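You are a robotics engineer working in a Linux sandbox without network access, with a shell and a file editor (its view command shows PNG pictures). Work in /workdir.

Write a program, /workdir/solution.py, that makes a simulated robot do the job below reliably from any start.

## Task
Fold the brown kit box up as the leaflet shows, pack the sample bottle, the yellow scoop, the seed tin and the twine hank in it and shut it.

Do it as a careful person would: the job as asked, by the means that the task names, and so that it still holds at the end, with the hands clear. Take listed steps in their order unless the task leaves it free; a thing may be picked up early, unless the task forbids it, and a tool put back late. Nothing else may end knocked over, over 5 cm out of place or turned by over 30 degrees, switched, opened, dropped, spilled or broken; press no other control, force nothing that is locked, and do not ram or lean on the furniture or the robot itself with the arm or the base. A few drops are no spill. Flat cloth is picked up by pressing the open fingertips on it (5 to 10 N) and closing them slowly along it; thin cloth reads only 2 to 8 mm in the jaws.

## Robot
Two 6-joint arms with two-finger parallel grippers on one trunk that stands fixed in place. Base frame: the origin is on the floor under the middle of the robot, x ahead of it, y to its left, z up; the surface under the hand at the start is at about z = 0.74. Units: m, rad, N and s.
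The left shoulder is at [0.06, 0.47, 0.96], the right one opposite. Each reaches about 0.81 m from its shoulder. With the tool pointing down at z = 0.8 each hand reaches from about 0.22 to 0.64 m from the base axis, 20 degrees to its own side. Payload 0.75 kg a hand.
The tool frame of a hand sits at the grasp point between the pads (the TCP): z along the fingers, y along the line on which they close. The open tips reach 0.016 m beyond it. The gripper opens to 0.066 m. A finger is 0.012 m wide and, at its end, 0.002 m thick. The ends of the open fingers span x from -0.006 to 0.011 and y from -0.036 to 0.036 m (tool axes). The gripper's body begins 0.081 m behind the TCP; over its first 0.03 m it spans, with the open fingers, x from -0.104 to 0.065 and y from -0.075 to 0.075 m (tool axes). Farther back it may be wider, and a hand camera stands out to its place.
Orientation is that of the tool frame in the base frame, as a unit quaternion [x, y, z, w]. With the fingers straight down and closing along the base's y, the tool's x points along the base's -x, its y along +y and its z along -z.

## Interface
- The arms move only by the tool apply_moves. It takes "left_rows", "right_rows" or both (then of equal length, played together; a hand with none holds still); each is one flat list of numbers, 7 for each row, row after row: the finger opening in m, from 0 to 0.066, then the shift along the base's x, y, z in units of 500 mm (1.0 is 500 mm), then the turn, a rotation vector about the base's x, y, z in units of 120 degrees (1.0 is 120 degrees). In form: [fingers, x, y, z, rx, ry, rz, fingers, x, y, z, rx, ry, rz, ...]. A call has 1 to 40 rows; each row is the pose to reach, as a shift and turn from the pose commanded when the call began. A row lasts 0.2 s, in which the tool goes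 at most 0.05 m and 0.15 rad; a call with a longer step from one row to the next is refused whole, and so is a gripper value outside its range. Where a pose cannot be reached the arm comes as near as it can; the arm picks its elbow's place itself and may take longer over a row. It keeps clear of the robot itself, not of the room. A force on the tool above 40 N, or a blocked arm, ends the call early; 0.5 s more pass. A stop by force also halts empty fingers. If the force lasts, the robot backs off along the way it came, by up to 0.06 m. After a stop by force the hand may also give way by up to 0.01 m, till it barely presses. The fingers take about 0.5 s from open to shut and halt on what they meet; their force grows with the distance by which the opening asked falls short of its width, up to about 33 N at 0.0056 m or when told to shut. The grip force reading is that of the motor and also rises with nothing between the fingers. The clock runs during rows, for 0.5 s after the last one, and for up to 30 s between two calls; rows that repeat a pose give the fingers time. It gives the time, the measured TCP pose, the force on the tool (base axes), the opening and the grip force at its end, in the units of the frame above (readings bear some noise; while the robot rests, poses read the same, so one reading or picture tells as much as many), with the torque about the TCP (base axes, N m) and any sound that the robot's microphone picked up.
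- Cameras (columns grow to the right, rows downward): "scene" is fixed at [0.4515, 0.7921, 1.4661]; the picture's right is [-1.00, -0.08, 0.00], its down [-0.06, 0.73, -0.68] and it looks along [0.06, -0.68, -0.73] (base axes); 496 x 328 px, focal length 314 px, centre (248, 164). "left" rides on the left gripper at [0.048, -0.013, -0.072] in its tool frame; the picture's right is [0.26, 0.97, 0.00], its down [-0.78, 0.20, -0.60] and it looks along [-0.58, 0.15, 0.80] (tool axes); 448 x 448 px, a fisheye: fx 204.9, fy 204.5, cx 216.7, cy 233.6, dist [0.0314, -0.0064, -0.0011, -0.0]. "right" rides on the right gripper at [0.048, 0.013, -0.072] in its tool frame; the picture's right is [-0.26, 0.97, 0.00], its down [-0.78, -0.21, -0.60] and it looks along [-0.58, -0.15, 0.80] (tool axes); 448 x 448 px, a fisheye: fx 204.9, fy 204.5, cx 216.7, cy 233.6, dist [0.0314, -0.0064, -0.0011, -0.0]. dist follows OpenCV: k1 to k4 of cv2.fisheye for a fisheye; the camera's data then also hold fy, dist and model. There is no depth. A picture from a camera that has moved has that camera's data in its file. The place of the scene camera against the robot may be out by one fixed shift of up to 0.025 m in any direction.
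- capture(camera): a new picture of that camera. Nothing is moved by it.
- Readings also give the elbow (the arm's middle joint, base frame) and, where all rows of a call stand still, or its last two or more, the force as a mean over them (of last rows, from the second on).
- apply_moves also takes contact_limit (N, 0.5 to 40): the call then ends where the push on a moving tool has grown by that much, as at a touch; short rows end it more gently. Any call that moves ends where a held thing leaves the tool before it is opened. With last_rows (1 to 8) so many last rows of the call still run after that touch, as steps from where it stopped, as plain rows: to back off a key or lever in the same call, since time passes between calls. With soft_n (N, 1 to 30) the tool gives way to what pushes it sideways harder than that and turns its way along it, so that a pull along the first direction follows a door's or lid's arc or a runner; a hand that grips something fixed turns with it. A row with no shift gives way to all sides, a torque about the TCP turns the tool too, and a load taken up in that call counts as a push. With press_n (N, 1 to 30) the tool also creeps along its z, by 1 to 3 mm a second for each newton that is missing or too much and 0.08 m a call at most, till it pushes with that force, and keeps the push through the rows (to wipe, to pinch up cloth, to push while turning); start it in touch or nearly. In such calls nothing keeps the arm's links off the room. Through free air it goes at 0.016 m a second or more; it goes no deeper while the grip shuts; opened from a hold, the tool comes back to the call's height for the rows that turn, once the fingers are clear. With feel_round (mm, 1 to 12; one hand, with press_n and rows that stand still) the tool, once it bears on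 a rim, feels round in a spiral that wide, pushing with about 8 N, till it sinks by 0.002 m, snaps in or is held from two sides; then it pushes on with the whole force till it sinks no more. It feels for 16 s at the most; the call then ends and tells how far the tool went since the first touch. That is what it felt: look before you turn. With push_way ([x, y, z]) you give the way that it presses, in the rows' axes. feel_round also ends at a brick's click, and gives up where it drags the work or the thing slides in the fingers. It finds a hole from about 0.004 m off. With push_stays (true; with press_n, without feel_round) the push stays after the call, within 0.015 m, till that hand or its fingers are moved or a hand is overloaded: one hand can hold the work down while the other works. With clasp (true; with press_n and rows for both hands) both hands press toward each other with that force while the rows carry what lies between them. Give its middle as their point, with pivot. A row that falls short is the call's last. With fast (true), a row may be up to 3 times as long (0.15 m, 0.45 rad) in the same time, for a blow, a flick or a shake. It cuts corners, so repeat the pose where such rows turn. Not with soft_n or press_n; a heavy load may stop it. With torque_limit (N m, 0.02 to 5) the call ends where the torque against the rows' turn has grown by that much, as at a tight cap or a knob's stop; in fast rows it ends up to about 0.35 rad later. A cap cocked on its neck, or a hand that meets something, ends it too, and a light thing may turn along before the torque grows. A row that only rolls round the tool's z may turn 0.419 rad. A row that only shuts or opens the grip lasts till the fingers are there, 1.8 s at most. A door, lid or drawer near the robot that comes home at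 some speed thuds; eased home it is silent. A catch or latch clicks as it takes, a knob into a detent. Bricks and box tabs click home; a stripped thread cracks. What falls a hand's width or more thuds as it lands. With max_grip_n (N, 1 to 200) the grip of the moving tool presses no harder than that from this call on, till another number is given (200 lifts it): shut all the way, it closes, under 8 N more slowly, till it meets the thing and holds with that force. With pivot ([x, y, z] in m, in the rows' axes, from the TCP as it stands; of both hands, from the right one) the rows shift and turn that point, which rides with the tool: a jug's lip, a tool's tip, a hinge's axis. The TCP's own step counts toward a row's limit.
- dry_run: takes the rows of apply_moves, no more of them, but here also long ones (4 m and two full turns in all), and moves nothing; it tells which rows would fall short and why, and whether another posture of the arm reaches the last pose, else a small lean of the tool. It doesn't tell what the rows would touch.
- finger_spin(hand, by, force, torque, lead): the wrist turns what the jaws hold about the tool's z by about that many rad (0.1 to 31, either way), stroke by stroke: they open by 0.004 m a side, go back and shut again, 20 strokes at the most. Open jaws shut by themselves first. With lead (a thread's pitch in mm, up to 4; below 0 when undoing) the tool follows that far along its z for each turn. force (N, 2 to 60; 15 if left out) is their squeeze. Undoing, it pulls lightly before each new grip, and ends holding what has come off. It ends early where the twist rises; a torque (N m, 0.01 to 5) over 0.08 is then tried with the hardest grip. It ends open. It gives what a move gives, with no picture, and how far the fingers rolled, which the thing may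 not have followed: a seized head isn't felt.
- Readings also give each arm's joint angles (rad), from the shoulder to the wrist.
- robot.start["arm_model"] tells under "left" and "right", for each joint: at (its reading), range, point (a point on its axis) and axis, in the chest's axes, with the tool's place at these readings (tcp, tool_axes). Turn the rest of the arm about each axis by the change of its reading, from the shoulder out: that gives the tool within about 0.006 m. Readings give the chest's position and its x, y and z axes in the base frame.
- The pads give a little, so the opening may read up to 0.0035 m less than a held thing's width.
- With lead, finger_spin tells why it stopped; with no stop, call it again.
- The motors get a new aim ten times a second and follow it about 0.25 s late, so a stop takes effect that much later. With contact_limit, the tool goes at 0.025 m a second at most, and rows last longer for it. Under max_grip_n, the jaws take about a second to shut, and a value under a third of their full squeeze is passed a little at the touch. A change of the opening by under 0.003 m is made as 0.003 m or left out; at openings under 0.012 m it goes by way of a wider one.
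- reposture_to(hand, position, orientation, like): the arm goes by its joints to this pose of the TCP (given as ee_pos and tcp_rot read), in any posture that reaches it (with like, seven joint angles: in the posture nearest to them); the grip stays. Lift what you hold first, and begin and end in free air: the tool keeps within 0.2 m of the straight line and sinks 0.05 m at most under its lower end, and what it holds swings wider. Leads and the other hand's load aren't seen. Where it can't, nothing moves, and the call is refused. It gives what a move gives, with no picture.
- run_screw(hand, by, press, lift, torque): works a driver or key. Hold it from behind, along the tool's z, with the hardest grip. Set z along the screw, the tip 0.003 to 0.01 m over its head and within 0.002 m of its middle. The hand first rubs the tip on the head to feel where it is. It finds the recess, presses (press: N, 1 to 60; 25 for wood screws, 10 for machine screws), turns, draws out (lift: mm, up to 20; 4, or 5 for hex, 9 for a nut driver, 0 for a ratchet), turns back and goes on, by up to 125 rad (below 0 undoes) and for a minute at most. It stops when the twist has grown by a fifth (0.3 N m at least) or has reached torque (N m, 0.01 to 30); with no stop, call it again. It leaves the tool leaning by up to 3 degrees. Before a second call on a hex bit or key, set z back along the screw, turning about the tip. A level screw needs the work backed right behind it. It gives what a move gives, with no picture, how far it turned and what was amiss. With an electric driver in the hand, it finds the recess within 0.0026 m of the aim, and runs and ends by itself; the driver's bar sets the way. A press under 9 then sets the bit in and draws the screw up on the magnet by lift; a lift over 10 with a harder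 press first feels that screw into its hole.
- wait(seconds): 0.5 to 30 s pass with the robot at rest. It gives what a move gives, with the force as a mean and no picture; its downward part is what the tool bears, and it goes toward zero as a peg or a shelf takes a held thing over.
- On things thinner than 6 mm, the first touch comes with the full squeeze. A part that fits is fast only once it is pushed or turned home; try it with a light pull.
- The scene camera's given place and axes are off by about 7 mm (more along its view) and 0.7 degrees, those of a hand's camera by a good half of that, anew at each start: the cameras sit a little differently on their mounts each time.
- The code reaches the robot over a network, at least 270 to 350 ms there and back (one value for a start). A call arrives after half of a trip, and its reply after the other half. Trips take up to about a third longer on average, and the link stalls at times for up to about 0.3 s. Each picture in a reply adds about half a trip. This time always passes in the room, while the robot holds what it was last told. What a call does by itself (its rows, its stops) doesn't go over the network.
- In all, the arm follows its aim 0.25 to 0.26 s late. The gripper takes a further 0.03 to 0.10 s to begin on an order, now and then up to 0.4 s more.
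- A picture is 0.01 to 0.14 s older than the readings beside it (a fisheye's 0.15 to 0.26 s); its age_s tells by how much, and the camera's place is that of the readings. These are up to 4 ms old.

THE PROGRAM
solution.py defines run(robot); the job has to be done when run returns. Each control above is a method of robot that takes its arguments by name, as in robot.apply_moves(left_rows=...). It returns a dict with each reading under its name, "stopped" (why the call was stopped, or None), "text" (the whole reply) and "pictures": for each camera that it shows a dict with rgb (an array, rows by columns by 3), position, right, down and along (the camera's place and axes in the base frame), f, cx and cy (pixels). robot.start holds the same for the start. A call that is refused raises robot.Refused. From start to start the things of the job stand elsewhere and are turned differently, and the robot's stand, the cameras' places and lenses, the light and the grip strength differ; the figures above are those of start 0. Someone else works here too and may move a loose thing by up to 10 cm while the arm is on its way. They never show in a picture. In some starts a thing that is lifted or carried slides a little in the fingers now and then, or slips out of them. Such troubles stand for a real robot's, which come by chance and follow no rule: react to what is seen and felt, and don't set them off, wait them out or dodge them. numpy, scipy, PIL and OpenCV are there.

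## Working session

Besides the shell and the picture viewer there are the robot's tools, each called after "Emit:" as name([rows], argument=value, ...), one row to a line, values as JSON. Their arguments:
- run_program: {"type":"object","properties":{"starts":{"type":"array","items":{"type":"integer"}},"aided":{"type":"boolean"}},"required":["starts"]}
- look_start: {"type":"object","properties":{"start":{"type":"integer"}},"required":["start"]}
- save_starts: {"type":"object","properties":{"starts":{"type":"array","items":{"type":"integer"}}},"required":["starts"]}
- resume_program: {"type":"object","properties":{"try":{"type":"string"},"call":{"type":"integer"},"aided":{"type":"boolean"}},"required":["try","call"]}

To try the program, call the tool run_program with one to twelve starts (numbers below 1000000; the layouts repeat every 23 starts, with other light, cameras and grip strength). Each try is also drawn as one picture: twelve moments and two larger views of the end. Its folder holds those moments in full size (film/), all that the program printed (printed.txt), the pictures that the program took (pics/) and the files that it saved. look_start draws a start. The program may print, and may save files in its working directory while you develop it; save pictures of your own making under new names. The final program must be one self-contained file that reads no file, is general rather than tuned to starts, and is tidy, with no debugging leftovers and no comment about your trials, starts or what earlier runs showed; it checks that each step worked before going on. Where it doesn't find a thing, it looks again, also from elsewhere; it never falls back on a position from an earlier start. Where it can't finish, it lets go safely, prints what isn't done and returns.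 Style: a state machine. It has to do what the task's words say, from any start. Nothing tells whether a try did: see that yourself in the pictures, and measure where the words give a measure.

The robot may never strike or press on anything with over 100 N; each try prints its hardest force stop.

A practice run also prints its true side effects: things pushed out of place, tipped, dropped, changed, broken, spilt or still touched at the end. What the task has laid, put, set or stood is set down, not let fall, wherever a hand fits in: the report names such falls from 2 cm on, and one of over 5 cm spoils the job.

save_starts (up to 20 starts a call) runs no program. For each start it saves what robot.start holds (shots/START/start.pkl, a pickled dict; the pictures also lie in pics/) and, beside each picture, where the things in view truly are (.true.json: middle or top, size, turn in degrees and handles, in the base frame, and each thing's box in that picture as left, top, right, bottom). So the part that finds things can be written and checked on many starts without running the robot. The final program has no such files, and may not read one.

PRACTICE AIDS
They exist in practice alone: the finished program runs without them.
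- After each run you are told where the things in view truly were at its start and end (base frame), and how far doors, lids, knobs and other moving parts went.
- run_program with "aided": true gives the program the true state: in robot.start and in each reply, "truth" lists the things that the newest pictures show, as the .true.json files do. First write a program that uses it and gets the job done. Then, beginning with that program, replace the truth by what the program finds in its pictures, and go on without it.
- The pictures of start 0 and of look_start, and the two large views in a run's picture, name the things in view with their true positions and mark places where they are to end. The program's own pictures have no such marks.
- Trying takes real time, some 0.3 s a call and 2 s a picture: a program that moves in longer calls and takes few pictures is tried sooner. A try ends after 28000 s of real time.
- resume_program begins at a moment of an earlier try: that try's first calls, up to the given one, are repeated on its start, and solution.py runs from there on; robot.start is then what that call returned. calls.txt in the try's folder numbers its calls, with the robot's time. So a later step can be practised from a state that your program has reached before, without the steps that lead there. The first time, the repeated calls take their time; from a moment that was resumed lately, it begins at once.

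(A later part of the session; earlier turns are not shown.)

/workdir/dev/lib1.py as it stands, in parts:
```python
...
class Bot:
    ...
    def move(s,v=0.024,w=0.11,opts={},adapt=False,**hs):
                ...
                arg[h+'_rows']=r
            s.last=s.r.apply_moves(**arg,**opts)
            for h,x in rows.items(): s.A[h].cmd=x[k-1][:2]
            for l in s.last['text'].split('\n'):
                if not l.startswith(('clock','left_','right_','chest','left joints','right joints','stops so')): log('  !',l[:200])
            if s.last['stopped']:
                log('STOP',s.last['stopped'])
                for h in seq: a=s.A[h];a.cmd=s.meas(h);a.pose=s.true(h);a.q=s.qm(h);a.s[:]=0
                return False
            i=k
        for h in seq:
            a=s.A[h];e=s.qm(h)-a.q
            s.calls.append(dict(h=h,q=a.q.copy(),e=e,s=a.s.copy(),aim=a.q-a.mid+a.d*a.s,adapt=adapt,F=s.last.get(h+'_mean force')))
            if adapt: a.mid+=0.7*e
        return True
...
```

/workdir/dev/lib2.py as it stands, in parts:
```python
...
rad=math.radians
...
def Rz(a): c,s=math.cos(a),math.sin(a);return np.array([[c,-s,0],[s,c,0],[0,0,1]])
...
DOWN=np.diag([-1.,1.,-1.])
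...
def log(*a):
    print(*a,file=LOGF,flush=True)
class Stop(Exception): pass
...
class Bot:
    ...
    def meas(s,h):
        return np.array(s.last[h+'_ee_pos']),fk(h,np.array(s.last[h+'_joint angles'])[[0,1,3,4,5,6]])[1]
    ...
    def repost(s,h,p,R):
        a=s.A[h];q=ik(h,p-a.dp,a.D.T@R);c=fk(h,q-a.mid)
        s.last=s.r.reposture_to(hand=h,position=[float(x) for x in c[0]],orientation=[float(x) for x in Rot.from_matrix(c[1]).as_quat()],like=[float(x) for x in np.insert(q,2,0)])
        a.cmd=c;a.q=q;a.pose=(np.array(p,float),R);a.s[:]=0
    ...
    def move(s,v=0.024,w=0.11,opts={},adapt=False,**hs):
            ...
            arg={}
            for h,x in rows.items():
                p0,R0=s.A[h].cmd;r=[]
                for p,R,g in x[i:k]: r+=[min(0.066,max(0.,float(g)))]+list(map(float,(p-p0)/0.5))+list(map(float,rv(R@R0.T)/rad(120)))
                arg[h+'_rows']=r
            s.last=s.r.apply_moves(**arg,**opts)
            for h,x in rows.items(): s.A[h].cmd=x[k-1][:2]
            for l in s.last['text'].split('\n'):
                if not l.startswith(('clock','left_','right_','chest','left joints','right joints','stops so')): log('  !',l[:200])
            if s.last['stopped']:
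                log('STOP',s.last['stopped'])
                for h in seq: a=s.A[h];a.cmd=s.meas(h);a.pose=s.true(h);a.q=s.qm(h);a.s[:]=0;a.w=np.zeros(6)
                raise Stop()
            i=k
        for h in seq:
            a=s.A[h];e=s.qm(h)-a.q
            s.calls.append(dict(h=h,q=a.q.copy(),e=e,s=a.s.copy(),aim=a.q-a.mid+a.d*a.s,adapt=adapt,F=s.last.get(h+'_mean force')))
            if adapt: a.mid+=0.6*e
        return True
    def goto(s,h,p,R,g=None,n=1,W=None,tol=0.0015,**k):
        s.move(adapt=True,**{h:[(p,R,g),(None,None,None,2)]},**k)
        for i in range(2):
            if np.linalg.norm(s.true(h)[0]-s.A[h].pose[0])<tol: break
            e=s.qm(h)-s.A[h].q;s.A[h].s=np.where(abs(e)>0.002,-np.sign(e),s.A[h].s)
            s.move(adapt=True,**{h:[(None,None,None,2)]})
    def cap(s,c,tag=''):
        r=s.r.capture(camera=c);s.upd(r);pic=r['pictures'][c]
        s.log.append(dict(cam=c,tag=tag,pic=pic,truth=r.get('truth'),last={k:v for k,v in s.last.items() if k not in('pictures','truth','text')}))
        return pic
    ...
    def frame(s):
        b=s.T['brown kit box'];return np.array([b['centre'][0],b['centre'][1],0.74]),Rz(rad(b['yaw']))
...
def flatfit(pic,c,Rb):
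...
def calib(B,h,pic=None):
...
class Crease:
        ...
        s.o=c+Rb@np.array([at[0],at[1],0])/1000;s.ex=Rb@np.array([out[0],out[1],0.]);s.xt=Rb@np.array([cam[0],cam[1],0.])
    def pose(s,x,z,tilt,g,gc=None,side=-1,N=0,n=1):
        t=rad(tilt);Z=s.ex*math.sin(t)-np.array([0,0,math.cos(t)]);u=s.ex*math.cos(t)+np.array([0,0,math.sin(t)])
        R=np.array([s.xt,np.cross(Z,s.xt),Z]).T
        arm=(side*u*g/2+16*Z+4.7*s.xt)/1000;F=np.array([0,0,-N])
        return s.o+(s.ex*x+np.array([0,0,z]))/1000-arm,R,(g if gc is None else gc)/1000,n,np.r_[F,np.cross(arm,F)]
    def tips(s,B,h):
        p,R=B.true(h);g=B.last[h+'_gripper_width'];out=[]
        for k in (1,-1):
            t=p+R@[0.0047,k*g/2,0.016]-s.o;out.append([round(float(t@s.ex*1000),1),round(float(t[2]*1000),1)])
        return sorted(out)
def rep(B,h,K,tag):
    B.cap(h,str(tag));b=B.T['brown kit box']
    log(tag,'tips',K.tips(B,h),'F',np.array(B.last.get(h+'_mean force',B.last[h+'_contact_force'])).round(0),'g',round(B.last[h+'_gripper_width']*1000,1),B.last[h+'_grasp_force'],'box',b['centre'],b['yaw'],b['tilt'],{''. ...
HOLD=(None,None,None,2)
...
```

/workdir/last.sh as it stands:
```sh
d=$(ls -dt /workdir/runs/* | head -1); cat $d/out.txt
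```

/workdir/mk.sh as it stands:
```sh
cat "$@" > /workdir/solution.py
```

Emit:
run_program(starts=[0], aided=true)

```text
start 0: the program ran to its end; ended at 67 s after 46 calls; force stops 1, the hardest at 44 N; side effects: none; picture: runs/014_start0/film.png
truly, at the start (base frame, m): brown kit box middle [0.47, 0.252, 0.741], turned -11.0 degrees; sample bottle middle [0.573, -0.021, 0.759], turned -90.0 degrees; brown kit box inside top [0.47, 0.254, 0.743], turned -11.0 degrees; yellow scoop middle [0.574, -0.127, 0.759], turned -90.0 degrees; seed tin middle [0.488, -0.013, 0.759], turned -90.0 degrees; twine hank middle [0.489, -0.123, 0.759], turned -90.0 degrees; brown kit box left front ear middle [0.332, 0.187, 0.741], turned to -0.0 degrees (shut 90.0, open 0.0); brown kit box left side middle [0.349, 0.276, 0.741], turned to 0.0 degrees (shut 90.0, open 0.0); brown kit box wall top middle [0.448, 0.141, 0.741], turned to -0.0 degrees (shut 90.0, open 0.0); brown kit box inner wall middle [0.444, 0.117, 0.741], turned to -0.0 degrees (shut 90.0, open 0.0); brown kit box front wall middle [0.453, 0.166, 0.741], turned to -0.0 degrees (shut 90.0, open 0.0); goods board middle [0.528, -0.068, 0.748], turned -90.0 degrees; brown kit box left back ear middle [0.366, 0.362, 0.741], turned to 0.0 degrees (shut 90.0, open 0.0); brown kit box back wall middle [0.487, 0.339, 0.741], turned to -0.0 degrees (shut 90.0, open 0.0); brown kit box right front ear middle [0.574, 0.14, 0.741], turned to -0.0 degrees (shut 90.0, open 0.0); brown kit box right side middle [0.591, 0.229, 0.741], turned to 0.0 degrees (shut 90.0, open 0.0)
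truly, at the end (base frame, m): brown kit box middle [0.472, 0.253, 0.742], turned -11.0 degrees; sample bottle middle [0.573, -0.021, 0.759], turned -90.0 degrees; brown kit box inside top [0.473, 0.254, 0.743], turned -11.0 degrees; yellow scoop middle [0.574, -0.127, 0.759], turned -90.0 degrees; seed tin middle [0.488, -0.013, 0.759], turned -90.0 degrees; twine hank middle [0.489, -0.123, 0.759], turned -90.0 degrees; brown kit box left side middle [0.354, 0.275, 0.751], turned to 26.5 degrees (shut 90.0, open 0.0); brown kit box left front ear middle [0.337, 0.186, 0.751], turned to 0.0 degrees (shut 90.0, open 0.0); brown kit box left back ear middle [0.37, 0.361, 0.751], turned to 0.0 degrees (shut 90.0, open 0.0); brown kit box front wall middle [0.456, 0.166, 0.742], turned to 0.1 degrees (shut 90.0, open 0.0); brown kit box back wall middle [0.489, 0.339, 0.742], turned to 0.0 degrees (shut 90.0, open 0.0); brown kit box wall top middle [0.451, 0.142, 0.742], turned to -0.0 degrees (shut 90.0, open 0.0); brown kit box inner wall middle [0.447, 0.118, 0.742], turned to -0.0 degrees (shut 90.0, open 0.0); brown kit box left lid wing middle [0.394, 0.445, 0.742], turned to 0.0 degrees (shut 90.0, open 0.0); brown kit box lid middle [0.504, 0.421, 0.742], turned to -0.0 degrees (shut 90.0, open 0.0); brown kit box right side middle [0.593, 0.23, 0.742], turned to 2.5 degrees (shut 90.0, open 0.0)
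truly, parts that move: brown kit box left front ear turns from 90 (shut) to 0 (open) degrees: -0 at the start, -0 to -0 on the way, 0 at the end; brown kit box left side turns from 90 (shut) to 0 (open) degrees: 0 at the start, 0 to 55.6 on the way, 26.5 at the end; brown kit box wall top turns from 90 (shut) to 0 (open) degrees: -0 at the start, -0 to -0 on the way, -0 at the end; brown kit box inner wall turns from 90 (shut) to 0 (open) degrees: -0 at the start, -0 to -0 on the way, -0 at the end; brown kit box front wall turns from 90 (shut) to 0 (open) degrees: -0 at the start, -0 to 0.1 on the way, 0.1 at the end; brown kit box left back ear turns from 90 (shut) to 0 (open) degrees: 0 at the start, 0 to 0 on the way, 0 at the end; brown kit box back wall turns from 90 (shut) to 0 (open) degrees: -0 at the start, -0 to -0 on the way, 0 at the end; brown kit box right front ear turns from 90 (shut) to 0 (open) degrees: -0 at the start, -0 to -0 on the way, 0 at the end
```

```bash
cd /workdir; sh last.sh | cut -c1-170
```

```text
mount left [-1.   1.1 -3. ] 1.36 0.26
calib left 142 0.16 [1.5 1.4 1.3] [-1.   2.4  3.1]
calib left 87 0.12 [0.6 2.2 1.4] [-1.4  2.1  2.8]
down tips [[-16.7, 3.2], [49.2, 0.3]] F [-4.  2. 23.] g 66.0 0.1 box [0.47, 0.252, 0.741] -11.0 0 {}
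pinch tips [[-13.4, 3.5], [44.2, 1.0]] F [19. -8. 10.] g 57.6 5.4 box [0.471, 0.252, 0.741] -11.0 0 {}
10 tips [[-13.7, 4.5], [43.3, 9.7]] F [19. -8. 10.] g 57.2 4.2 box [0.471, 0.252, 0.741] -11.0 0 {'rs': 10.7}
25 tips [[-13.9, 5.7], [37.5, 20.4]] F [14. -7. 11.] g 53.4 0.0 box [0.471, 0.252, 0.741] -11.0 0 {'rs': 2.5}
40 tips [[-14.7, 6.8], [31.1, 30.6]] F [ 9. -8. 10.] g 51.6 0.0 box [0.471, 0.252, 0.741] -11.0 0 {'rs': 2.5}
55 tips [[-16.1, 5.7], [21.3, 35.5]] F [ 2. -6.  7.] g 47.8 0.0 box [0.474, 0.253, 0.741] -11.0 0 {'rs': 2.5}
free tips [[-12.8, 3.9], [52.8, 4.5]] F [-13.   7.  11.] g 65.6 0.1 box [0.472, 0.254, 0.741] -11.0 0 {'rs': 2.5}
down tips [[-15.2, 4.1], [49.5, 1.6]] F [-8.  6. 29.] g 64.8 1.1 box [0.47, 0.255, 0.741] -11.0 0 {'rs': 2.5}
pinch tips [[-13.4, 4.1], [45.8, 2.0]] F [-17.  10.  32.] g 59.2 13.4 box [0.468, 0.255, 0.741] -11.0 0 {'rs': 2.5}
10 tips [[-13.9, 3.4], [44.7, 8.7]] F [-13.  10.  27.] g 58.8 12.1 box [0.469, 0.255, 0.741] -11.0 0 {'ls': 10.6, 'rs': 2.5}
25 tips [[-14.1, 2.6], [41.2, 18.8]] F [-13.  11.  26.] g 57.6 7.6 box [0.469, 0.255, 0.741] -11.0 0 {'ls': 26.4, 'rs': 2.5}
40 tips [[-11.9, 1.7], [35.4, 27.0]] F [-15.  12.  26.] g 53.6 6.4 box [0.469, 0.255, 0.741] -11.0 0 {'ls': 41.2, 'rs': 2.5}
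55 tips [[-9.8, 1.1], [28.0, 33.2]] F [-17.  12.  26.] g 49.6 4.1 box [0.469, 0.254, 0.741] -11.0 0 {'ls': 55.6, 'rs': 2.5}
  ! stopped in row 2 (left hand): the force on the tool passed its limit at 44 N (the readings are from after the stop); the commanded pose is now the measured one
STOP stopped in row 2 (left hand): the force on the tool passed its limit at 44 N (the readings are from after the stop); the commanded pose is now the measured one
Traceback (most recent call last):
  File "solution.py", line 220, in run
    try: job(B)
         ~~~^^^
  File "solution.py", line 241, in job
    B.move(left=[K.pose(-d,3,35,66,N=5,n=3),K.pose(-d,3,0,66,N=5),HOLD]);rep(B,h,K,'free')
    ~~~~~~^^^^^^^^^^^^^^^^^^^^^^^^^^^^^^^^^^^^^^^^^^^^^^^^^^^^^^^^^^^^^^
  File "solution.py", line 114, in move
    raise Stop()
<run_path>.Stop
```

```bash
cd /workdir; python3 - <<'E'
s=open('/workdir/dev/lib2.py').read()
s=s.replace("raise Stop()","return False")
s=s.replace("log('STOP',s.last['stopped'])","pass").replace("log('  !',l[:200])","log('  !',l[:95])")
s=s.replace("'box',b['centre'],b['yaw'],b['tilt']","'box',[int(x*1000) for x in b['centre']],int(b['yaw']),b['tilt']")
open('/workdir/dev/lib2.py','w').write(s)
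E
cat > dev/e5.py <<'E'
def job(B):
    B.cap('scene');c,Rb=B.frame();h='left'
    B.repost('right',np.array([0.35,-0.25,0.95]),DOWN);B.repost(h,np.array([0.40,0.25,0.93]),DOWN)
    R0=Rb@Rz(rad(-90))@DOWN
    B.goto(h,c+[0,0,0.07],R0);calib(B,h)
    for sg,N in ((1,12),(-1,8)):
        c,Rb=B.frame();K=Crease(c,Rb,(sg*101.5,0),(sg,0),(0,1));d=18;L=43.5;name=('right' if sg>0 else 'left')+' side'
        B.goto(h,*K.pose(-d,22,-2.3,66))
        if sg==1: calib(B,h)
        B.goto(h,*K.pose(-d,7,-2.3,66))
        def arc(th,e,sq,d=d,N=N):
            x=L*math.cos(rad(th))+d;y=L*math.sin(rad(th))-2.5;r=math.hypot(x,y);g=math.sqrt(r*r-e*e)-e*0.14
            return K.pose(-d,3,math.degrees(math.atan2(y,x)-math.asin(e/r)),g,g-sq,N=N)
        B.move(v=0.01,w=0.07,left=[K.pose(-d,3,-2.3,66),K.pose(-d,3,-2.3,66,N=N,n=2),HOLD,K.pose(-d,3,-2.3,d+L,d+L-4,N=N,n=3),HOLD]+[arc(t,0,4,d-t/9) for t in range(5,51,5)]+[HOLD]);rep(B,h,K,'lift')
        d=14
        B.move(left=[K.pose(-d,3,34,58,N=3,n=2),K.pose(-d,3,0,62,N=3),HOLD]);rep(B,h,K,'free')
        th0=B.T[name]['now'];e=L*math.sin(rad(th0))-2.5
        if th0>5:
            B.move(w=0.08,left=[arc(t,e,1+(t-th0)/25,d,6) for t in np.linspace(th0,70,8)]+[HOLD]);rep(B,h,K,70)
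            B.move(left=[K.pose(-d,3,30,58,N=3,n=2),K.pose(-d,3,0,62,N=3),HOLD]);rep(B,h,K,'free')
        if B.T[name]['now']>30:
          for t,g in ((10,25),(15,10),(25,0),(35,0),(45,0)):
            B.move(w=0.08,left=[K.pose(-min(d,g/2+3),4,t,max(g,3),g,N=3,n=6),HOLD]);rep(B,h,K,(t,g))
            B.move(left=[K.pose(-14,6,t,45,n=3),K.pose(-25,6,0,60),HOLD]);rep(B,h,K,'free')
        B.move(left=[K.pose(-25,70,0,60)])
    B.r.wait(seconds=15);rep(B,h,K,'end')
E
sh mk.sh dev/lib2.py dev/e5.py
```

```text
(no output)
```

Emit:
run_program(starts=[0], aided=true)

```text
start 0: the program ran to its end; ended at 62 s after 26 calls; force stops 0; side effects: none; picture: runs/015_start0/film.png
truly, at the start (base frame, m): brown kit box middle [0.47, 0.252, 0.741], turned -11.0 degrees; sample bottle middle [0.573, -0.021, 0.759], turned -90.0 degrees; brown kit box inside top [0.47, 0.254, 0.743], turned -11.0 degrees; yellow scoop middle [0.574, -0.127, 0.759], turned -90.0 degrees; seed tin middle [0.488, -0.013, 0.759], turned -90.0 degrees; twine hank middle [0.489, -0.123, 0.759], turned -90.0 degrees; brown kit box left front ear middle [0.332, 0.187, 0.741], turned to -0.0 degrees (shut 90.0, open 0.0); brown kit box left side middle [0.349, 0.276, 0.741], turned to 0.0 degrees (shut 90.0, open 0.0); brown kit box wall top middle [0.448, 0.141, 0.741], turned to -0.0 degrees (shut 90.0, open 0.0); brown kit box inner wall middle [0.444, 0.117, 0.741], turned to -0.0 degrees (shut 90.0, open 0.0); brown kit box front wall middle [0.453, 0.166, 0.741], turned to -0.0 degrees (shut 90.0, open 0.0); goods board middle [0.528, -0.068, 0.748], turned -90.0 degrees; brown kit box left back ear middle [0.366, 0.362, 0.741], turned to 0.0 degrees (shut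 90.0, open 0.0); brown kit box back wall middle [0.487, 0.339, 0.741], turned to -0.0 degrees (shut 90.0, open 0.0); brown kit box right front ear middle [0.574, 0.14, 0.741], turned to -0.0 degrees (shut 90.0, open 0.0); brown kit box right side middle [0.591, 0.229, 0.741], turned to 0.0 degrees (shut 90.0, open 0.0)
truly, at the end (base frame, m): brown kit box middle [0.473, 0.254, 0.742], turned -11.0 degrees; sample bottle middle [0.573, -0.021, 0.759], turned -90.0 degrees; brown kit box inside top [0.473, 0.256, 0.743], turned -11.0 degrees; yellow scoop middle [0.574, -0.127, 0.759], turned -90.0 degrees; seed tin middle [0.488, -0.013, 0.759], turned -90.0 degrees; twine hank middle [0.489, -0.123, 0.759], turned -90.0 degrees; brown kit box left side middle [0.352, 0.278, 0.742], turned to 0.3 degrees (shut 90.0, open 0.0); brown kit box left front ear middle [0.335, 0.19, 0.742], turned to 0.0 degrees (shut 90.0, open 0.0); brown kit box left back ear middle [0.37, 0.364, 0.742], turned to 0.1 degrees (shut 90.0, open 0.0); brown kit box front wall middle [0.456, 0.168, 0.742], turned to 0.1 degrees (shut 90.0, open 0.0); brown kit box back wall middle [0.49, 0.341, 0.742], turned to 0.0 degrees (shut 90.0, open 0.0); brown kit box wall top middle [0.451, 0.143, 0.742], turned to -0.0 degrees (shut 90.0, open 0.0); brown kit box inner wall middle [0.446, 0.119, 0.742], turned to -0.0 degrees (shut 90.0, open 0.0); brown kit box left lid wing middle [0.396, 0.447, 0.742], turned to 0.0 degrees (shut 90.0, open 0.0); brown kit box lid middle [0.506, 0.422, 0.742], turned to -0.0 degrees (shut 90.0, open 0.0); brown kit box right side middle [0.594, 0.23, 0.742], turned to 0.1 degrees (shut 90.0, open 0.0)
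truly, parts that move: brown kit box left front ear turns from 90 (shut) to 0 (open) degrees: -0 at the start, -0 to -0 on the way, 0 at the end; brown kit box left side turns from 90 (shut) to 0 (open) degrees: 0 at the start, 0 to 0.3 on the way, 0.3 at the end; brown kit box wall top turns from 90 (shut) to 0 (open) degrees: -0 at the start, -0 to -0 on the way, -0 at the end; brown kit box inner wall turns from 90 (shut) to 0 (open) degrees: -0 at the start, -0 to -0 on the way, -0 at the end; brown kit box front wall turns from 90 (shut) to 0 (open) degrees: -0 at the start, -0 to 0.1 on the way, 0.1 at the end; brown kit box left back ear turns from 90 (shut) to 0 (open) degrees: 0 at the start, 0 to 0.1 on the way, 0.1 at the end; brown kit box back wall turns from 90 (shut) to 0 (open) degrees: -0 at the start, -0 to -0 on the way, 0 at the end; brown kit box right front ear turns from 90 (shut) to 0 (open) degrees: -0 at the start, -0 to -0 on the way, 0 at the end
```

```bash
cd /workdir; sh last.sh | cut -c1-170
```

```text
mount left [-1.   1.1 -3. ] 1.36 0.26
calib left 142 0.16 [1.5 1.4 1.3] [-1.   2.4  3.1]
calib left 89 0.08 [0.4 3.1 2.8] [-1.   2.1  2.9]
lift tips [[-11.4, 7.0], [24.3, 34.6]] F [ 0. -5. 13.] g 45.2 0.1 box [472, 254, 741] -11 0 {}
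free tips [[-11.0, 5.2], [51.0, 5.6]] F [-15.   8.   9.] g 62.0 0.0 box [469, 256, 741] -11 0 {}
lift tips [[-10.8, 2.5], [25.7, 30.5]] F [-10.   8.  20.] g 46.0 0.1 box [468, 256, 741] -11 0 {}
free tips [[-16.7, 5.1], [46.4, 4.6]] F [ 9. -7. -1.] g 63.2 0.3 box [473, 254, 741] -11 0 {}
end tips [[-26.5, 71.9], [33.7, 71.4]] F [-2.  0. -8.] g 60.2 0.1 box [473, 254, 742] -11 0 {}
```

```bash
cd /workdir; cat >> dev/lib2.py <<'E'
def camtips(B,h,K,tag):
    pic=B.cap(h,str(tag));a=B.A[h];old=(a.D,a.dp,a.pose,a.q);t0=K.tips(B,h)
    c,Rb=K.frame;p,R=B.meas(h);C0=np.array([pic['right'],pic['down'],pic['along']]);q=dict(pic);arm=pic['position']-p+R@a.mount
    q['position']=p+a.dp+a.D@arm;q['right'],q['down'],q['along']=C0@a.D.T
    (o,C),n,e=flatfit(q,c,Rb);U,_,V=np.linalg.svd(C@C0);a.D=U@V;a.dp=o-a.D@arm-p
    log(tag,'read',t0,'cam',K.tips(B,h),n,'F',np.array(B.last.get(h+'_mean force')).round(0),'g',round(B.last[h+'_gripper_width']*1000,1),round(a.g*1000,1),B.last[h+'_grasp_force'],{''.join(x[0] for x in n.split()):t['now'] for n,t in B.T.items() if 'now' in t and abs(t['now'])>0.9})
    a.D,a.dp,a.pose,a.q=old
E
cat > dev/e5.py <<'E'
def job(B):
    B.cap('scene');c,Rb=B.frame();h='left'
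    B.repost('right',np.array([0.35,-0.25,0.95]),DOWN);B.repost(h,np.array([0.40,0.25,0.93]),DOWN)
    R0=Rb@Rz(rad(-90))@DOWN
    B.goto(h,c+[0,0,0.07],R0);calib(B,h)
    for sg,N,t0 in ((1,12,-2.3),(1,12,-3.3),(1,16,-2.8),(-1,8,-2.3),(-1,8,-3.3),(-1,5,-2.8)):
        c,Rb=B.frame();K=Crease(c,Rb,(sg*101.5,0),(sg,0),(0,1));d=18;L=43.5;K.frame=c,Rb
        B.goto(h,*K.pose(-d,22,t0,66));calib(B,h)
        B.goto(h,*K.pose(-d,7,t0,66))
        B.move(v=0.01,w=0.07,left=[K.pose(-d,3,t0,66),K.pose(-d,3,t0,66,N=N,n=2),HOLD]);camtips(B,h,K,'down')
        B.move(left=[K.pose(-d,3,t0,d+L,d+L-4,N=N,n=3),HOLD]);camtips(B,h,K,'p4')
        B.move(left=[K.pose(-d,3,t0,d+L,d+L-8,N=N,n=1),HOLD]);camtips(B,h,K,'p8')
        B.move(left=[K.pose(-d,3,t0+3,d+L,d+L-8,N=N,n=2),HOLD]);camtips(B,h,K,'r3')
        B.move(left=[K.pose(-d,3,t0+3,66,N=N/2,n=2),K.pose(-d,22,t0,66)])
E
sh mk.sh dev/lib2.py dev/e5.py
```

```text
(no output)
```

Emit:
run_program(starts=[0], aided=true)

```text
start 0: the program ran to its end; ended at 106 s after 89 calls; force stops 1, the hardest at 40 N; side effects: none; picture: runs/016_start0/film.png
truly, at the start (base frame, m): brown kit box middle [0.47, 0.252, 0.741], turned -11.0 degrees; sample bottle middle [0.573, -0.021, 0.759], turned -90.0 degrees; brown kit box inside top [0.47, 0.254, 0.743], turned -11.0 degrees; yellow scoop middle [0.574, -0.127, 0.759], turned -90.0 degrees; seed tin middle [0.488, -0.013, 0.759], turned -90.0 degrees; twine hank middle [0.489, -0.123, 0.759], turned -90.0 degrees; brown kit box left front ear middle [0.332, 0.187, 0.741], turned to -0.0 degrees (shut 90.0, open 0.0); brown kit box left side middle [0.349, 0.276, 0.741], turned to 0.0 degrees (shut 90.0, open 0.0); brown kit box wall top middle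 [0.448, 0.141, 0.741], turned to -0.0 degrees (shut 90.0, open 0.0); brown kit box inner wall middle [0.444, 0.117, 0.741], turned to -0.0 degrees (shut 90.0, open 0.0); brown kit box front wall middle [0.453, 0.166, 0.741], turned to -0.0 degrees (shut 90.0, open 0.0); goods board middle [0.528, -0.068, 0.748], turned -90.0 degrees; brown kit box left back ear middle [0.366, 0.362, 0.741], turned to 0.0 degrees (shut 90.0, open 0.0); brown kit box back wall middle [0.487, 0.339, 0.741], turned to -0.0 degrees (shut 90.0, open 0.0); brown kit box right front ear middle [0.574, 0.14, 0.741], turned to -0.0 degrees (shut 90.0, open 0.0); brown kit box right side middle [0.591, 0.229, 0.741], turned to 0.0 degrees (shut 90.0, open 0.0)
truly, at the end (base frame, m): brown kit box middle [0.475, 0.254, 0.742], turned -10.0 degrees; sample bottle middle [0.573, -0.021, 0.759], turned -90.0 degrees; brown kit box inside top [0.476, 0.256, 0.743], turned -10.0 degrees; yellow scoop middle [0.574, -0.127, 0.759], turned -90.0 degrees; seed tin middle [0.488, -0.013, 0.759], turned -90.0 degrees; twine hank middle [0.489, -0.123, 0.759], turned -90.0 degrees; brown kit box left side middle [0.354, 0.276, 0.742], turned to 0.8 degrees (shut 90.0, open 0.0); brown kit box left front ear middle [0.339, 0.187, 0.742], turned to 0.2 degrees (shut 90.0, open 0.0); brown kit box left back ear middle [0.37, 0.362, 0.742], turned to 0.1 degrees (shut 90.0, open 0.0); brown kit box front wall middle [0.46, 0.167, 0.742], turned to 0.1 degrees (shut 90.0, open 0.0); brown kit box back wall middle [0.491, 0.341, 0.742], turned to 0.0 degrees (shut 90.0, open 0.0); brown kit box wall top middle [0.456, 0.143, 0.742], turned to -0.0 degrees (shut 90.0, open 0.0); brown kit box left lid wing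 middle [0.394, 0.445, 0.742], turned to 0.0 degrees (shut 90.0, open 0.0); brown kit box inner wall middle [0.451, 0.119, 0.742], turned to -0.0 degrees (shut 90.0, open 0.0); brown kit box lid middle [0.505, 0.423, 0.742], turned to -0.0 degrees (shut 90.0, open 0.0); brown kit box right side middle [0.597, 0.232, 0.742], turned to 0.7 degrees (shut 90.0, open 0.0)
truly, parts that move: brown kit box left front ear turns from 90 (shut) to 0 (open) degrees: -0 at the start, -0 to 0.2 on the way, 0.2 at the end; brown kit box left side turns from 90 (shut) to 0 (open) degrees: 0 at the start, 0 to 4.6 on the way, 0.8 at the end; brown kit box wall top turns from 90 (shut) to 0 (open) degrees: -0 at the start, -0 to -0 on the way, -0 at the end; brown kit box inner wall turns from 90 (shut) to 0 (open) degrees: -0 at the start, -0 to -0 on the way, -0 at the end; brown kit box front wall turns from 90 (shut) to 0 (open) degrees: -0 at the start, -0 to 0.2 on the way, 0.1 at the end; brown kit box left back ear turns from 90 (shut) to 0 (open) degrees: 0 at the start, 0 to 0.1 on the way, 0.1 at the end; brown kit box back wall turns from 90 (shut) to 0 (open) degrees: -0 at the start, -0 to 0.1 on the way, 0 at the end; brown kit box right front ear turns from 90 (shut) to 0 (open) degrees: -0 at the start, -0 to 0.4 on the way, 0.4 at the end
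```

```bash
cd /workdir; sh last.sh | cut -c1-170
```

```text
mount left [-1.   1.1 -3. ] 1.36 0.26
calib left 141 0.19 [1.2 1.6 1.2] [-1.   2.3  3.3]
calib left 88 0.1 [0.7 2.2 1.3] [-1.4  2.1  2.7]
down read [[-18.5, 2.9], [47.4, -0.1]] cam [[-19.5, 5.2], [46.4, 2.0]] 81 F [-15.   8.  26.] g 66.0 66.0 0.1 {}
p4 read [[-17.2, 3.1], [44.3, 0.5]] cam [[-19.3, 5.1], [42.3, 2.0]] 78 F [19. -8. 13.] g 61.6 57.5 13.1 {}
p8 read [[-13.5, 3.0], [40.0, 0.8]] cam [[-10.9, 4.4], [42.6, 1.5]] 70 F [20. -9. 13.] g 53.6 53.5 6.1 {'rs': 1.5}
r3 read [[-13.8, 3.6], [39.6, 4.0]] cam [[-11.4, 3.4], [42.0, 1.8]] 70 F [20. -9. 14.] g 53.4 53.5 5.9 {'rs': 5.1}
calib left 85 0.13 [1.1 4.6 0.5] [-1.9  2.2  3.1]
down read [[-15.5, 2.1], [49.2, -1.2]] cam [[-10.9, 3.6], [53.8, 0.3]] 76 F [12. -6. 25.] g 64.8 66.0 0.1 {}
p4 read [[-15.7, 2.4], [43.4, -0.5]] cam [[-11.5, 2.8], [47.6, -0.1]] 75 F [ 25. -11.  12.] g 59.2 57.5 0.1 {}
p8 read [[-14.8, 2.4], [39.3, -0.4]] cam [[-11.4, 3.1], [42.7, 0.2]] 70 F [ 22. -10.  14.] g 54.2 53.5 3.0 {}
r3 read [[-14.9, 2.7], [39.1, 2.7]] cam [[-11.5, 2.1], [42.5, 0.3]] 69 F [21. -9. 13.] g 54.0 53.5 2.8 {'rs': 4.5}
calib left 86 0.11 [1.1 4.2 0.5] [-1.8  2.2  3.2]
down read [[-16.5, 2.0], [48.7, -1.1]] cam [[-13.6, 5.8], [51.4, 2.0]] 80 F [11. -5. 32.] g 65.2 66.0 0.1 {}
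p4 read [[-15.1, 2.3], [42.9, -0.8]] cam [[-13.0, 3.0], [44.9, -0.2]] 73 F [19. -9. 19.] g 58.0 57.5 0.0 {}
p8 read [[-14.9, 2.4], [40.6, -0.1]] cam [[-12.6, 3.0], [42.9, 0.2]] 72 F [ 2. -0. 19.] g 55.6 53.5 5.5 {'rs': 1.2}
r3 read [[-14.9, 2.8], [40.7, 3.0]] cam [[-12.8, 2.2], [42.7, 0.7]] 70 F [18. -7. 19.] g 55.6 53.5 5.0 {'rs': 4.9}
calib left 139 0.15 [-0.2  3.5  0.4] [-0.3  1.8  4.7]
down read [[-17.8, 2.9], [47.4, 0.5]] cam [[-21.9, 3.4], [43.2, 1.0]] 118 F [-5.  4. 24.] g 65.2 66.0 0.0 {}
p4 read [[-16.5, 2.9], [46.6, 0.8]] cam [[-20.3, 2.6], [42.8, 0.2]] 116 F [-12.   8.  25.] g 63.2 57.5 19.8 {}
  ! stopped in row 1 (left hand): the force on the tool passed its limit at 40 N (the readings are 
p8 read [[-11.8, 3.2], [41.8, 1.3]] cam [[-10.1, 2.4], [43.4, 0.3]] 107 F [-13.   8.  27.] g 53.6 53.5 1.1 {'ls': 1.1}
r3 read [[-11.6, 2.6], [41.2, 3.8]] cam [[-10.1, 3.1], [42.7, 4.3]] 92 F [-11.   7.  15.] g 52.8 53.5 0.0 {'ls': 1.1}
calib left 127 0.18 [ 0.1  4.8 -1. ] [-0.6  1.6  3.8]
down read [[-19.4, 3.0], [45.9, -1.1]] cam [[-13.5, 4.5], [51.8, 0.8]] 116 F [ 0. -0. 19.] g 65.4 66.0 0.2 {'ls': 1.1}
p4 read [[-12.6, 1.7], [44.1, -1.2]] cam [[-6.6, 2.5], [50.1, -0.2]] 92 F [-8.  1. 20.] g 56.8 57.5 0.1 {'ls': 1.1}
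p8 read [[-12.2, 2.0], [41.7, -1.0]] cam [[-6.8, 2.7], [47.1, -0.2]] 97 F [-6.  1. 18.] g 54.0 53.5 0.7 {'ls': 1.1}
r3 read [[-12.5, 1.6], [41.1, 1.4]] cam [[-6.9, 2.2], [46.7, 2.2]] 88 F [-10.   5.  17.] g 53.6 53.5 0.0 {'ls': 1.1}
calib left 130 0.18 [0.6 3.7 0.1] [-0.5  1.8  4.5]
down read [[-15.9, 3.3], [49.9, 0.3]] cam [[-12.0, 3.5], [53.8, 0.6]] 107 F [-0.  1. 19.] g 65.8 66.0 0.5 {'ls': 1.1}
p4 read [[-13.6, 2.7], [42.8, 0.1]] cam [[-10.9, 2.7], [45.5, 0.0]] 107 F [-12.   8.  17.] g 56.4 57.5 0.0 {'ls': 1.1}
p8 read [[-13.5, 3.0], [40.5, 0.6]] cam [[-10.9, 3.3], [43.1, 1.0]] 95 F [-12.   8.  16.] g 54.0 53.5 1.9 {'ls': 1.4}
r3 read [[-13.6, 2.7], [40.4, 2.9]] cam [[-10.9, 2.9], [43.1, 3.2]] 92 F [-10.   8.  14.] g 54.0 53.5 1.5 {'ls': 4.6}
```

```bash
cd /workdir
cat >> dev/lib2.py <<'E'
def arc(K,L,d,th,e,sq,N):
    x=L*math.cos(rad(th))+d;y=L*math.sin(rad(th))-2.5;r=math.hypot(x,y);g=math.sqrt(r*r-e*e)-e*0.14
    return K.pose(-d,3,math.degrees(math.atan2(y,x)-math.asin(e/r)),g,g-sq,N=N)
def lift(B,h,K,L,N=10,top=50,cal=True):
    d=min(62-L,22);g=d+L+4;t=-2.6
    B.goto(h,*K.pose(-d,22,t,g))
    if cal: calib(B,h)
    B.goto(h,*K.pose(-d,7,t,g))
    B.move(v=0.01,left=[K.pose(-d,3,t,g),K.pose(-d,3,t,g,N=N,n=2),HOLD]);g-=4
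    for i in range(4):
        g-=3.2;t+=0.5
        B.move(left=[K.pose(-d,3,t,d+L,g,N=N),HOLD]);f=B.last[h+'_grasp_force'];w=B.last[h+'_gripper_width']*1000
        log('  pinch',K.tips(B,h),round(w,1),round(g,1),f);d=min(d,w-L+1)
        if f>3.5: break
    way=[]
    for th in range(2,top+1,4):
        p=list(arc(K,L,d-th/15,th,0,0,N))
        if th==2 and f<9 or th in (14,30,42): g-=3.2
        p[2]=g/1000;way.append(p)
    B.move(w=0.06,left=way+[HOLD]);rep(B,h,K,'lift')
    return d-top/15
E
cat > dev/e5.py <<'E'
def job(B):
    B.cap('scene');c,Rb=B.frame();h='left'
    B.repost('right',np.array([0.35,-0.25,0.95]),DOWN);B.repost(h,np.array([0.40,0.25,0.93]),DOWN)
    R0=Rb@Rz(rad(-90))@DOWN
    B.goto(h,c+[0,0,0.07],R0);calib(B,h)
    for sg,N in ((1,12),(-1,8)):
        c,Rb=B.frame();K=Crease(c,Rb,(sg*101.5,0),(sg,0),(0,1));L=43.5;name=('right' if sg>0 else 'left')+' side'
        d=lift(B,h,K,L,N,cal=sg>0)
        B.move(left=[K.pose(-d,3,34,56,N=3,n=2),K.pose(-d,3,0,62,N=3),HOLD]);rep(B,h,K,'free')
        th0=B.T[name]['now'];e=L*math.sin(rad(th0))-2.5
        if th0>5:
            B.move(w=0.08,left=[arc(K,L,d,t,e,2+(t-th0)/25,6) for t in np.linspace(th0,70,8)]+[HOLD]);rep(B,h,K,70)
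            B.move(left=[K.pose(-d,3,30,58,N=3,n=2),K.pose(-d,3,0,62,N=3),HOLD]);rep(B,h,K,'free')
        if B.T[name]['now']>30:
          for t,g in ((10,25),(15,10),(25,0),(35,0),(45,0)):
            B.move(w=0.08,left=[K.pose(-min(d,g/2+3),4,t,max(g,3),g,N=3,n=6),HOLD]);rep(B,h,K,(t,g))
            B.move(left=[K.pose(-14,6,t,45,n=3),K.pose(-25,6,0,60),HOLD]);rep(B,h,K,'free')
        B.move(left=[K.pose(-25,70,0,60)])
    B.r.wait(seconds=15);rep(B,h,K,'end')
E
sh mk.sh dev/lib2.py dev/e5.py
```

```text
(no output)
```

Emit:
run_program(starts=[0], aided=true)

```text
start 0: the program ran to its end; ended at 72 s after 35 calls; force stops 1, the hardest at 40 N; side effects: none; picture: runs/017_start0/film.png
truly, at the start (base frame, m): brown kit box middle [0.47, 0.252, 0.741], turned -11.0 degrees; sample bottle middle [0.573, -0.021, 0.759], turned -90.0 degrees; brown kit box inside top [0.47, 0.254, 0.743], turned -11.0 degrees; yellow scoop middle [0.574, -0.127, 0.759], turned -90.0 degrees; seed tin middle [0.488, -0.013, 0.759], turned -90.0 degrees; twine hank middle [0.489, -0.123, 0.759], turned -90.0 degrees; brown kit box left front ear middle [0.332, 0.187, 0.741], turned to -0.0 degrees (shut 90.0, open 0.0); brown kit box left side middle [0.349, 0.276, 0.741], turned to 0.0 degrees (shut 90.0, open 0.0); brown kit box wall top middle [0.448, 0.141, 0.741], turned to -0.0 degrees (shut 90.0, open 0.0); brown kit box inner wall middle [0.444, 0.117, 0.741], turned to -0.0 degrees (shut 90.0, open 0.0); brown kit box front wall middle [0.453, 0.166, 0.741], turned to -0.0 degrees (shut 90.0, open 0.0); goods board middle [0.528, -0.068, 0.748], turned -90.0 degrees; brown kit box left back ear middle [0.366, 0.362, 0.741], turned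 to 0.0 degrees (shut 90.0, open 0.0); brown kit box back wall middle [0.487, 0.339, 0.741], turned to -0.0 degrees (shut 90.0, open 0.0); brown kit box right front ear middle [0.574, 0.14, 0.741], turned to -0.0 degrees (shut 90.0, open 0.0); brown kit box right side middle [0.591, 0.229, 0.741], turned to 0.0 degrees (shut 90.0, open 0.0)
truly, at the end (base frame, m): brown kit box middle [0.486, 0.251, 0.742], turned -10.0 degrees; sample bottle middle [0.573, -0.021, 0.759], turned -90.0 degrees; brown kit box inside top [0.487, 0.253, 0.743], turned -10.0 degrees; yellow scoop middle [0.574, -0.127, 0.759], turned -90.0 degrees; seed tin middle [0.488, -0.013, 0.759], turned -90.0 degrees; twine hank middle [0.489, -0.123, 0.759], turned -90.0 degrees; brown kit box left side middle [0.365, 0.272, 0.743], turned to 5.0 degrees (shut 90.0, open 0.0); brown kit box left front ear middle [0.35, 0.183, 0.743], turned to 0.1 degrees (shut 90.0, open 0.0); brown kit box left back ear middle [0.38, 0.358, 0.743], turned to 0.0 degrees (shut 90.0, open 0.0); brown kit box front wall middle [0.472, 0.164, 0.742], turned to 0.1 degrees (shut 90.0, open 0.0); brown kit box back wall middle [0.501, 0.338, 0.741], turned to -0.0 degrees (shut 90.0, open 0.0); brown kit box wall top middle [0.467, 0.14, 0.742], turned to -0.0 degrees (shut 90.0, open 0.0); brown kit box inner wall middle [0.463, 0.116, 0.742], turned to -0.0 degrees (shut 90.0, open 0.0); brown kit box left lid wing middle [0.405, 0.442, 0.742], turned to 0.0 degrees (shut 90.0, open 0.0); brown kit box lid middle [0.515, 0.42, 0.741], turned to 0.0 degrees (shut 90.0, open 0.0); brown kit box right side middle [0.608, 0.23, 0.742], turned to 0.5 degrees (shut 90.0, open 0.0)
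truly, parts that move: brown kit box left front ear turns from 90 (shut) to 0 (open) degrees: -0 at the start, -0 to 0.1 on the way, 0.1 at the end; brown kit box left side turns from 90 (shut) to 0 (open) degrees: 0 at the start, 0 to 5 on the way, 5 at the end; brown kit box wall top turns from 90 (shut) to 0 (open) degrees: -0 at the start, -0 to -0 on the way, -0 at the end; brown kit box inner wall turns from 90 (shut) to 0 (open) degrees: -0 at the start, -0 to -0 on the way, -0 at the end; brown kit box front wall turns from 90 (shut) to 0 (open) degrees: -0 at the start, -0 to 0.1 on the way, 0.1 at the end; brown kit box left back ear turns from 90 (shut) to 0 (open) degrees: 0 at the start, 0 to 0 on the way, 0 at the end; brown kit box back wall turns from 90 (shut) to 0 (open) degrees: -0 at the start, -0 to -0 on the way, -0 at the end; brown kit box right front ear turns from 90 (shut) to 0 (open) degrees: -0 at the start, -0 to -0 on the way, 0 at the end
```

```bash
cd /workdir; sh last.sh | cut -c1-170
```

```text
mount left [-0.8  1.2 -2.9] 1.34 0.25
calib left 141 0.18 [1.5 1.4 1.3] [-1.   2.4  3.2]
calib left 90 0.1 [0.5 3.1 2.8] [-1.1  2.1  2.9]
  ! stopped in row 2 (left hand): the force on the tool passed its limit at 40 N (the readings are 
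  pinch [[-14.8, 5.4], [44.1, 2.9]] 59.0 58.8 0.1
  pinch [[-13.4, 4.9], [42.6, 3.5]] 56.0 55.6 0.5
  pinch [[-12.2, 5.1], [41.4, 3.7]] 53.6 52.4 5.0
lift tips [[-6.7, 6.2], [23.5, 31.9]] F [ 4. -5.  3.] g 39.6 0.1 box [478, 254, 741] -10 0 {}
free tips [[-4.7, 6.9], [57.5, 7.2]] F [-23.  10.   3.] g 62.2 0.1 box [476, 255, 741] -11 0 {}
  pinch [[-15.2, 5.3], [44.0, 3.3]] 59.2 58.8 0.1
  pinch [[-15.2, 5.2], [43.6, 3.7]] 58.8 55.6 10.3
lift tips [[-10.4, 2.6], [27.1, 31.3]] F [-14.  11.  23.] g 47.2 0.0 box [482, 254, 741] -10 0 {'ls': 5.0}
free tips [[-15.0, 5.4], [47.0, 5.1]] F [10. -7. -3.] g 62.0 0.1 box [487, 251, 741] -10 0 {'ls': 5.0}
end tips [[-28.3, 72.0], [30.7, 71.8]] F [ 0. -0. -8.] g 59.0 0.1 box [486, 251, 742] -10 0 {'ls': 5.0}
```

```bash
cd /workdir; python3 - <<'E'
s=open('/workdir/dev/lib2.py').read()
s=s[:s.index('def arc(K,L')]+'''def bite(L,d,th,e):
    x=L*math.cos(rad(th))+d;y=L*math.sin(rad(th))-1.5;r=math.hypot(x,y)
    return math.degrees(math.atan2(y,x)-math.asin(e/r)),math.sqrt(r*r-e*e)-e*0.14
def grip(B,h): return B.last[h+'_gripper_width']*1000,B.last[h+'_grasp_force']
def prise(B,h,K,L,N=8,cal=True,top=16):
    d=min(62-L,21);g=d+L+4;t=-3.6
    B.goto(h,*K.pose(-d+1,22,t,g))
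    if cal: calib(B,h)
    B.goto(h,*K.pose(-d+1,8,t,g));x=L+5
    B.move(v=0.006,**{h:[K.pose(x,0,t,g,side=1),K.pose(x,0,t,g,side=1,N=4,n=2),K.pose(L-3,0,t,g,side=1,N=4,T=3,n=4),HOLD]});tp=K.tips(B,h);log('  slid',tp)
    for i in range(3):
        if tp[1][0]<L-1: break
        B.move(v=0.006,**{h:[K.pose(L-6-3*i,0,t,g,side=1,N=4,T=4,n=2),HOLD]});tp=K.tips(B,h);log('  slid',tp)
    K.o=K.o+K.ex*(tp[1][0]-L)/1000;d=g-L;t=-2.9
    for i in range(4):
        g-=3.2;t+=0.4
        B.move(**{h:[K.pose(-d,3,t,d+L,g+3.2,N=N,n=2),K.pose(-d,3,t,d+L,g,N=N),HOLD]});w,f=grip(B,h)
        log('  pinch',K.tips(B,h),round(w,1),round(g,1),f);d=min(d,w-L+1)
        if f>3.5: break
    B.move(w=0.06,**{h:[K.pose(-d,3,*bite(L,d,top,0),g,N=N),HOLD]});rep(B,h,K,'prise')
    return d
def hoist(B,h,K,L,d,th0,top,N=7):
    e=max(L*math.sin(rad(th0))+0.5,1);d=min(d,61-L*math.cos(rad(th0)));t,gc=bite(L,d,th0,e);g=min(66,gc+6)
    B.move(**{h:[K.pose(-d,3,t,g,N=N,n=2),HOLD]});g=gc+0.5
    for i in range(3):
        g-=3.2;B.move(**{h:[K.pose(-d,3,t,gc,g,N=N),HOLD]});w,f=grip(B,h);log('  bite',K.tips(B,h),round(w,1),round(g,1),f)
        if f>2 or th0>20: break
    d+=min(0,w-gc+0.5);way=[]
    for th in np.arange(th0+3,top+3,4):
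        t,gc=bite(L,d,th,e)
        if g>gc-2: g-=3.2;d-=0.7
        way.append(K.pose(-d,3,t,gc,g,N=N))
    B.move(w=0.07,**{h:way+[HOLD]});rep(B,h,K,'hoist')
    return d,t,g
'''
s=s.replace("side=-1,N=0,n=1):","side=-1,N=0,n=1,T=0):").replace("F=np.array([0,0,-N])","F=np.array([0,0,-N])-T*s.ex")
open('/workdir/dev/lib2.py','w').write(s)
E
cat > dev/e5.py <<'E'
def job(B):
    B.cap('scene');c,Rb=B.frame();h='left'
    B.repost('right',np.array([0.35,-0.25,0.95]),DOWN);B.repost(h,np.array([0.40,0.25,0.93]),DOWN)
    R0=Rb@Rz(rad(-90))@DOWN
    B.goto(h,c+[0,0,0.07],R0);calib(B,h)
    for sg in (1,-1):
        c,Rb=B.frame();K=Crease(c,Rb,(sg*101.5,15),(sg,0),(0,1));L=43.5;name=('right' if sg>0 else 'left')+' side'
        d=prise(B,h,K,L,cal=sg<0);t=10;g=60
        for top in (55,70,0):
            B.move(left=[K.pose(-d,3,t,min(66,g+9),N=3,n=2),K.pose(-d,5,0,66),HOLD]);rep(B,h,K,'free');th0=B.T[name]['now']
            c,Rb=B.frame();K=Crease(c,Rb,(sg*101.5,15),(sg,0),(0,1))
            if top: d,t,g=hoist(B,h,K,L,17,th0,top)
        if B.T[name]['now']>30:
          for t,g in ((10,25),(15,10),(25,0),(35,0),(45,0)):
            B.move(w=0.08,left=[K.pose(-min(d,g/2+3),4,t,max(g,3),g,N=3,n=6),HOLD]);rep(B,h,K,(t,g))
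            B.move(left=[K.pose(-14,6,t,45,n=3),K.pose(-25,6,0,60),HOLD]);rep(B,h,K,'free')
        B.move(left=[K.pose(-25,70,0,60)])
    B.r.wait(seconds=15);rep(B,h,K,'end')
E
sh mk.sh dev/lib2.py dev/e5.py
```

```text
(no output)
```

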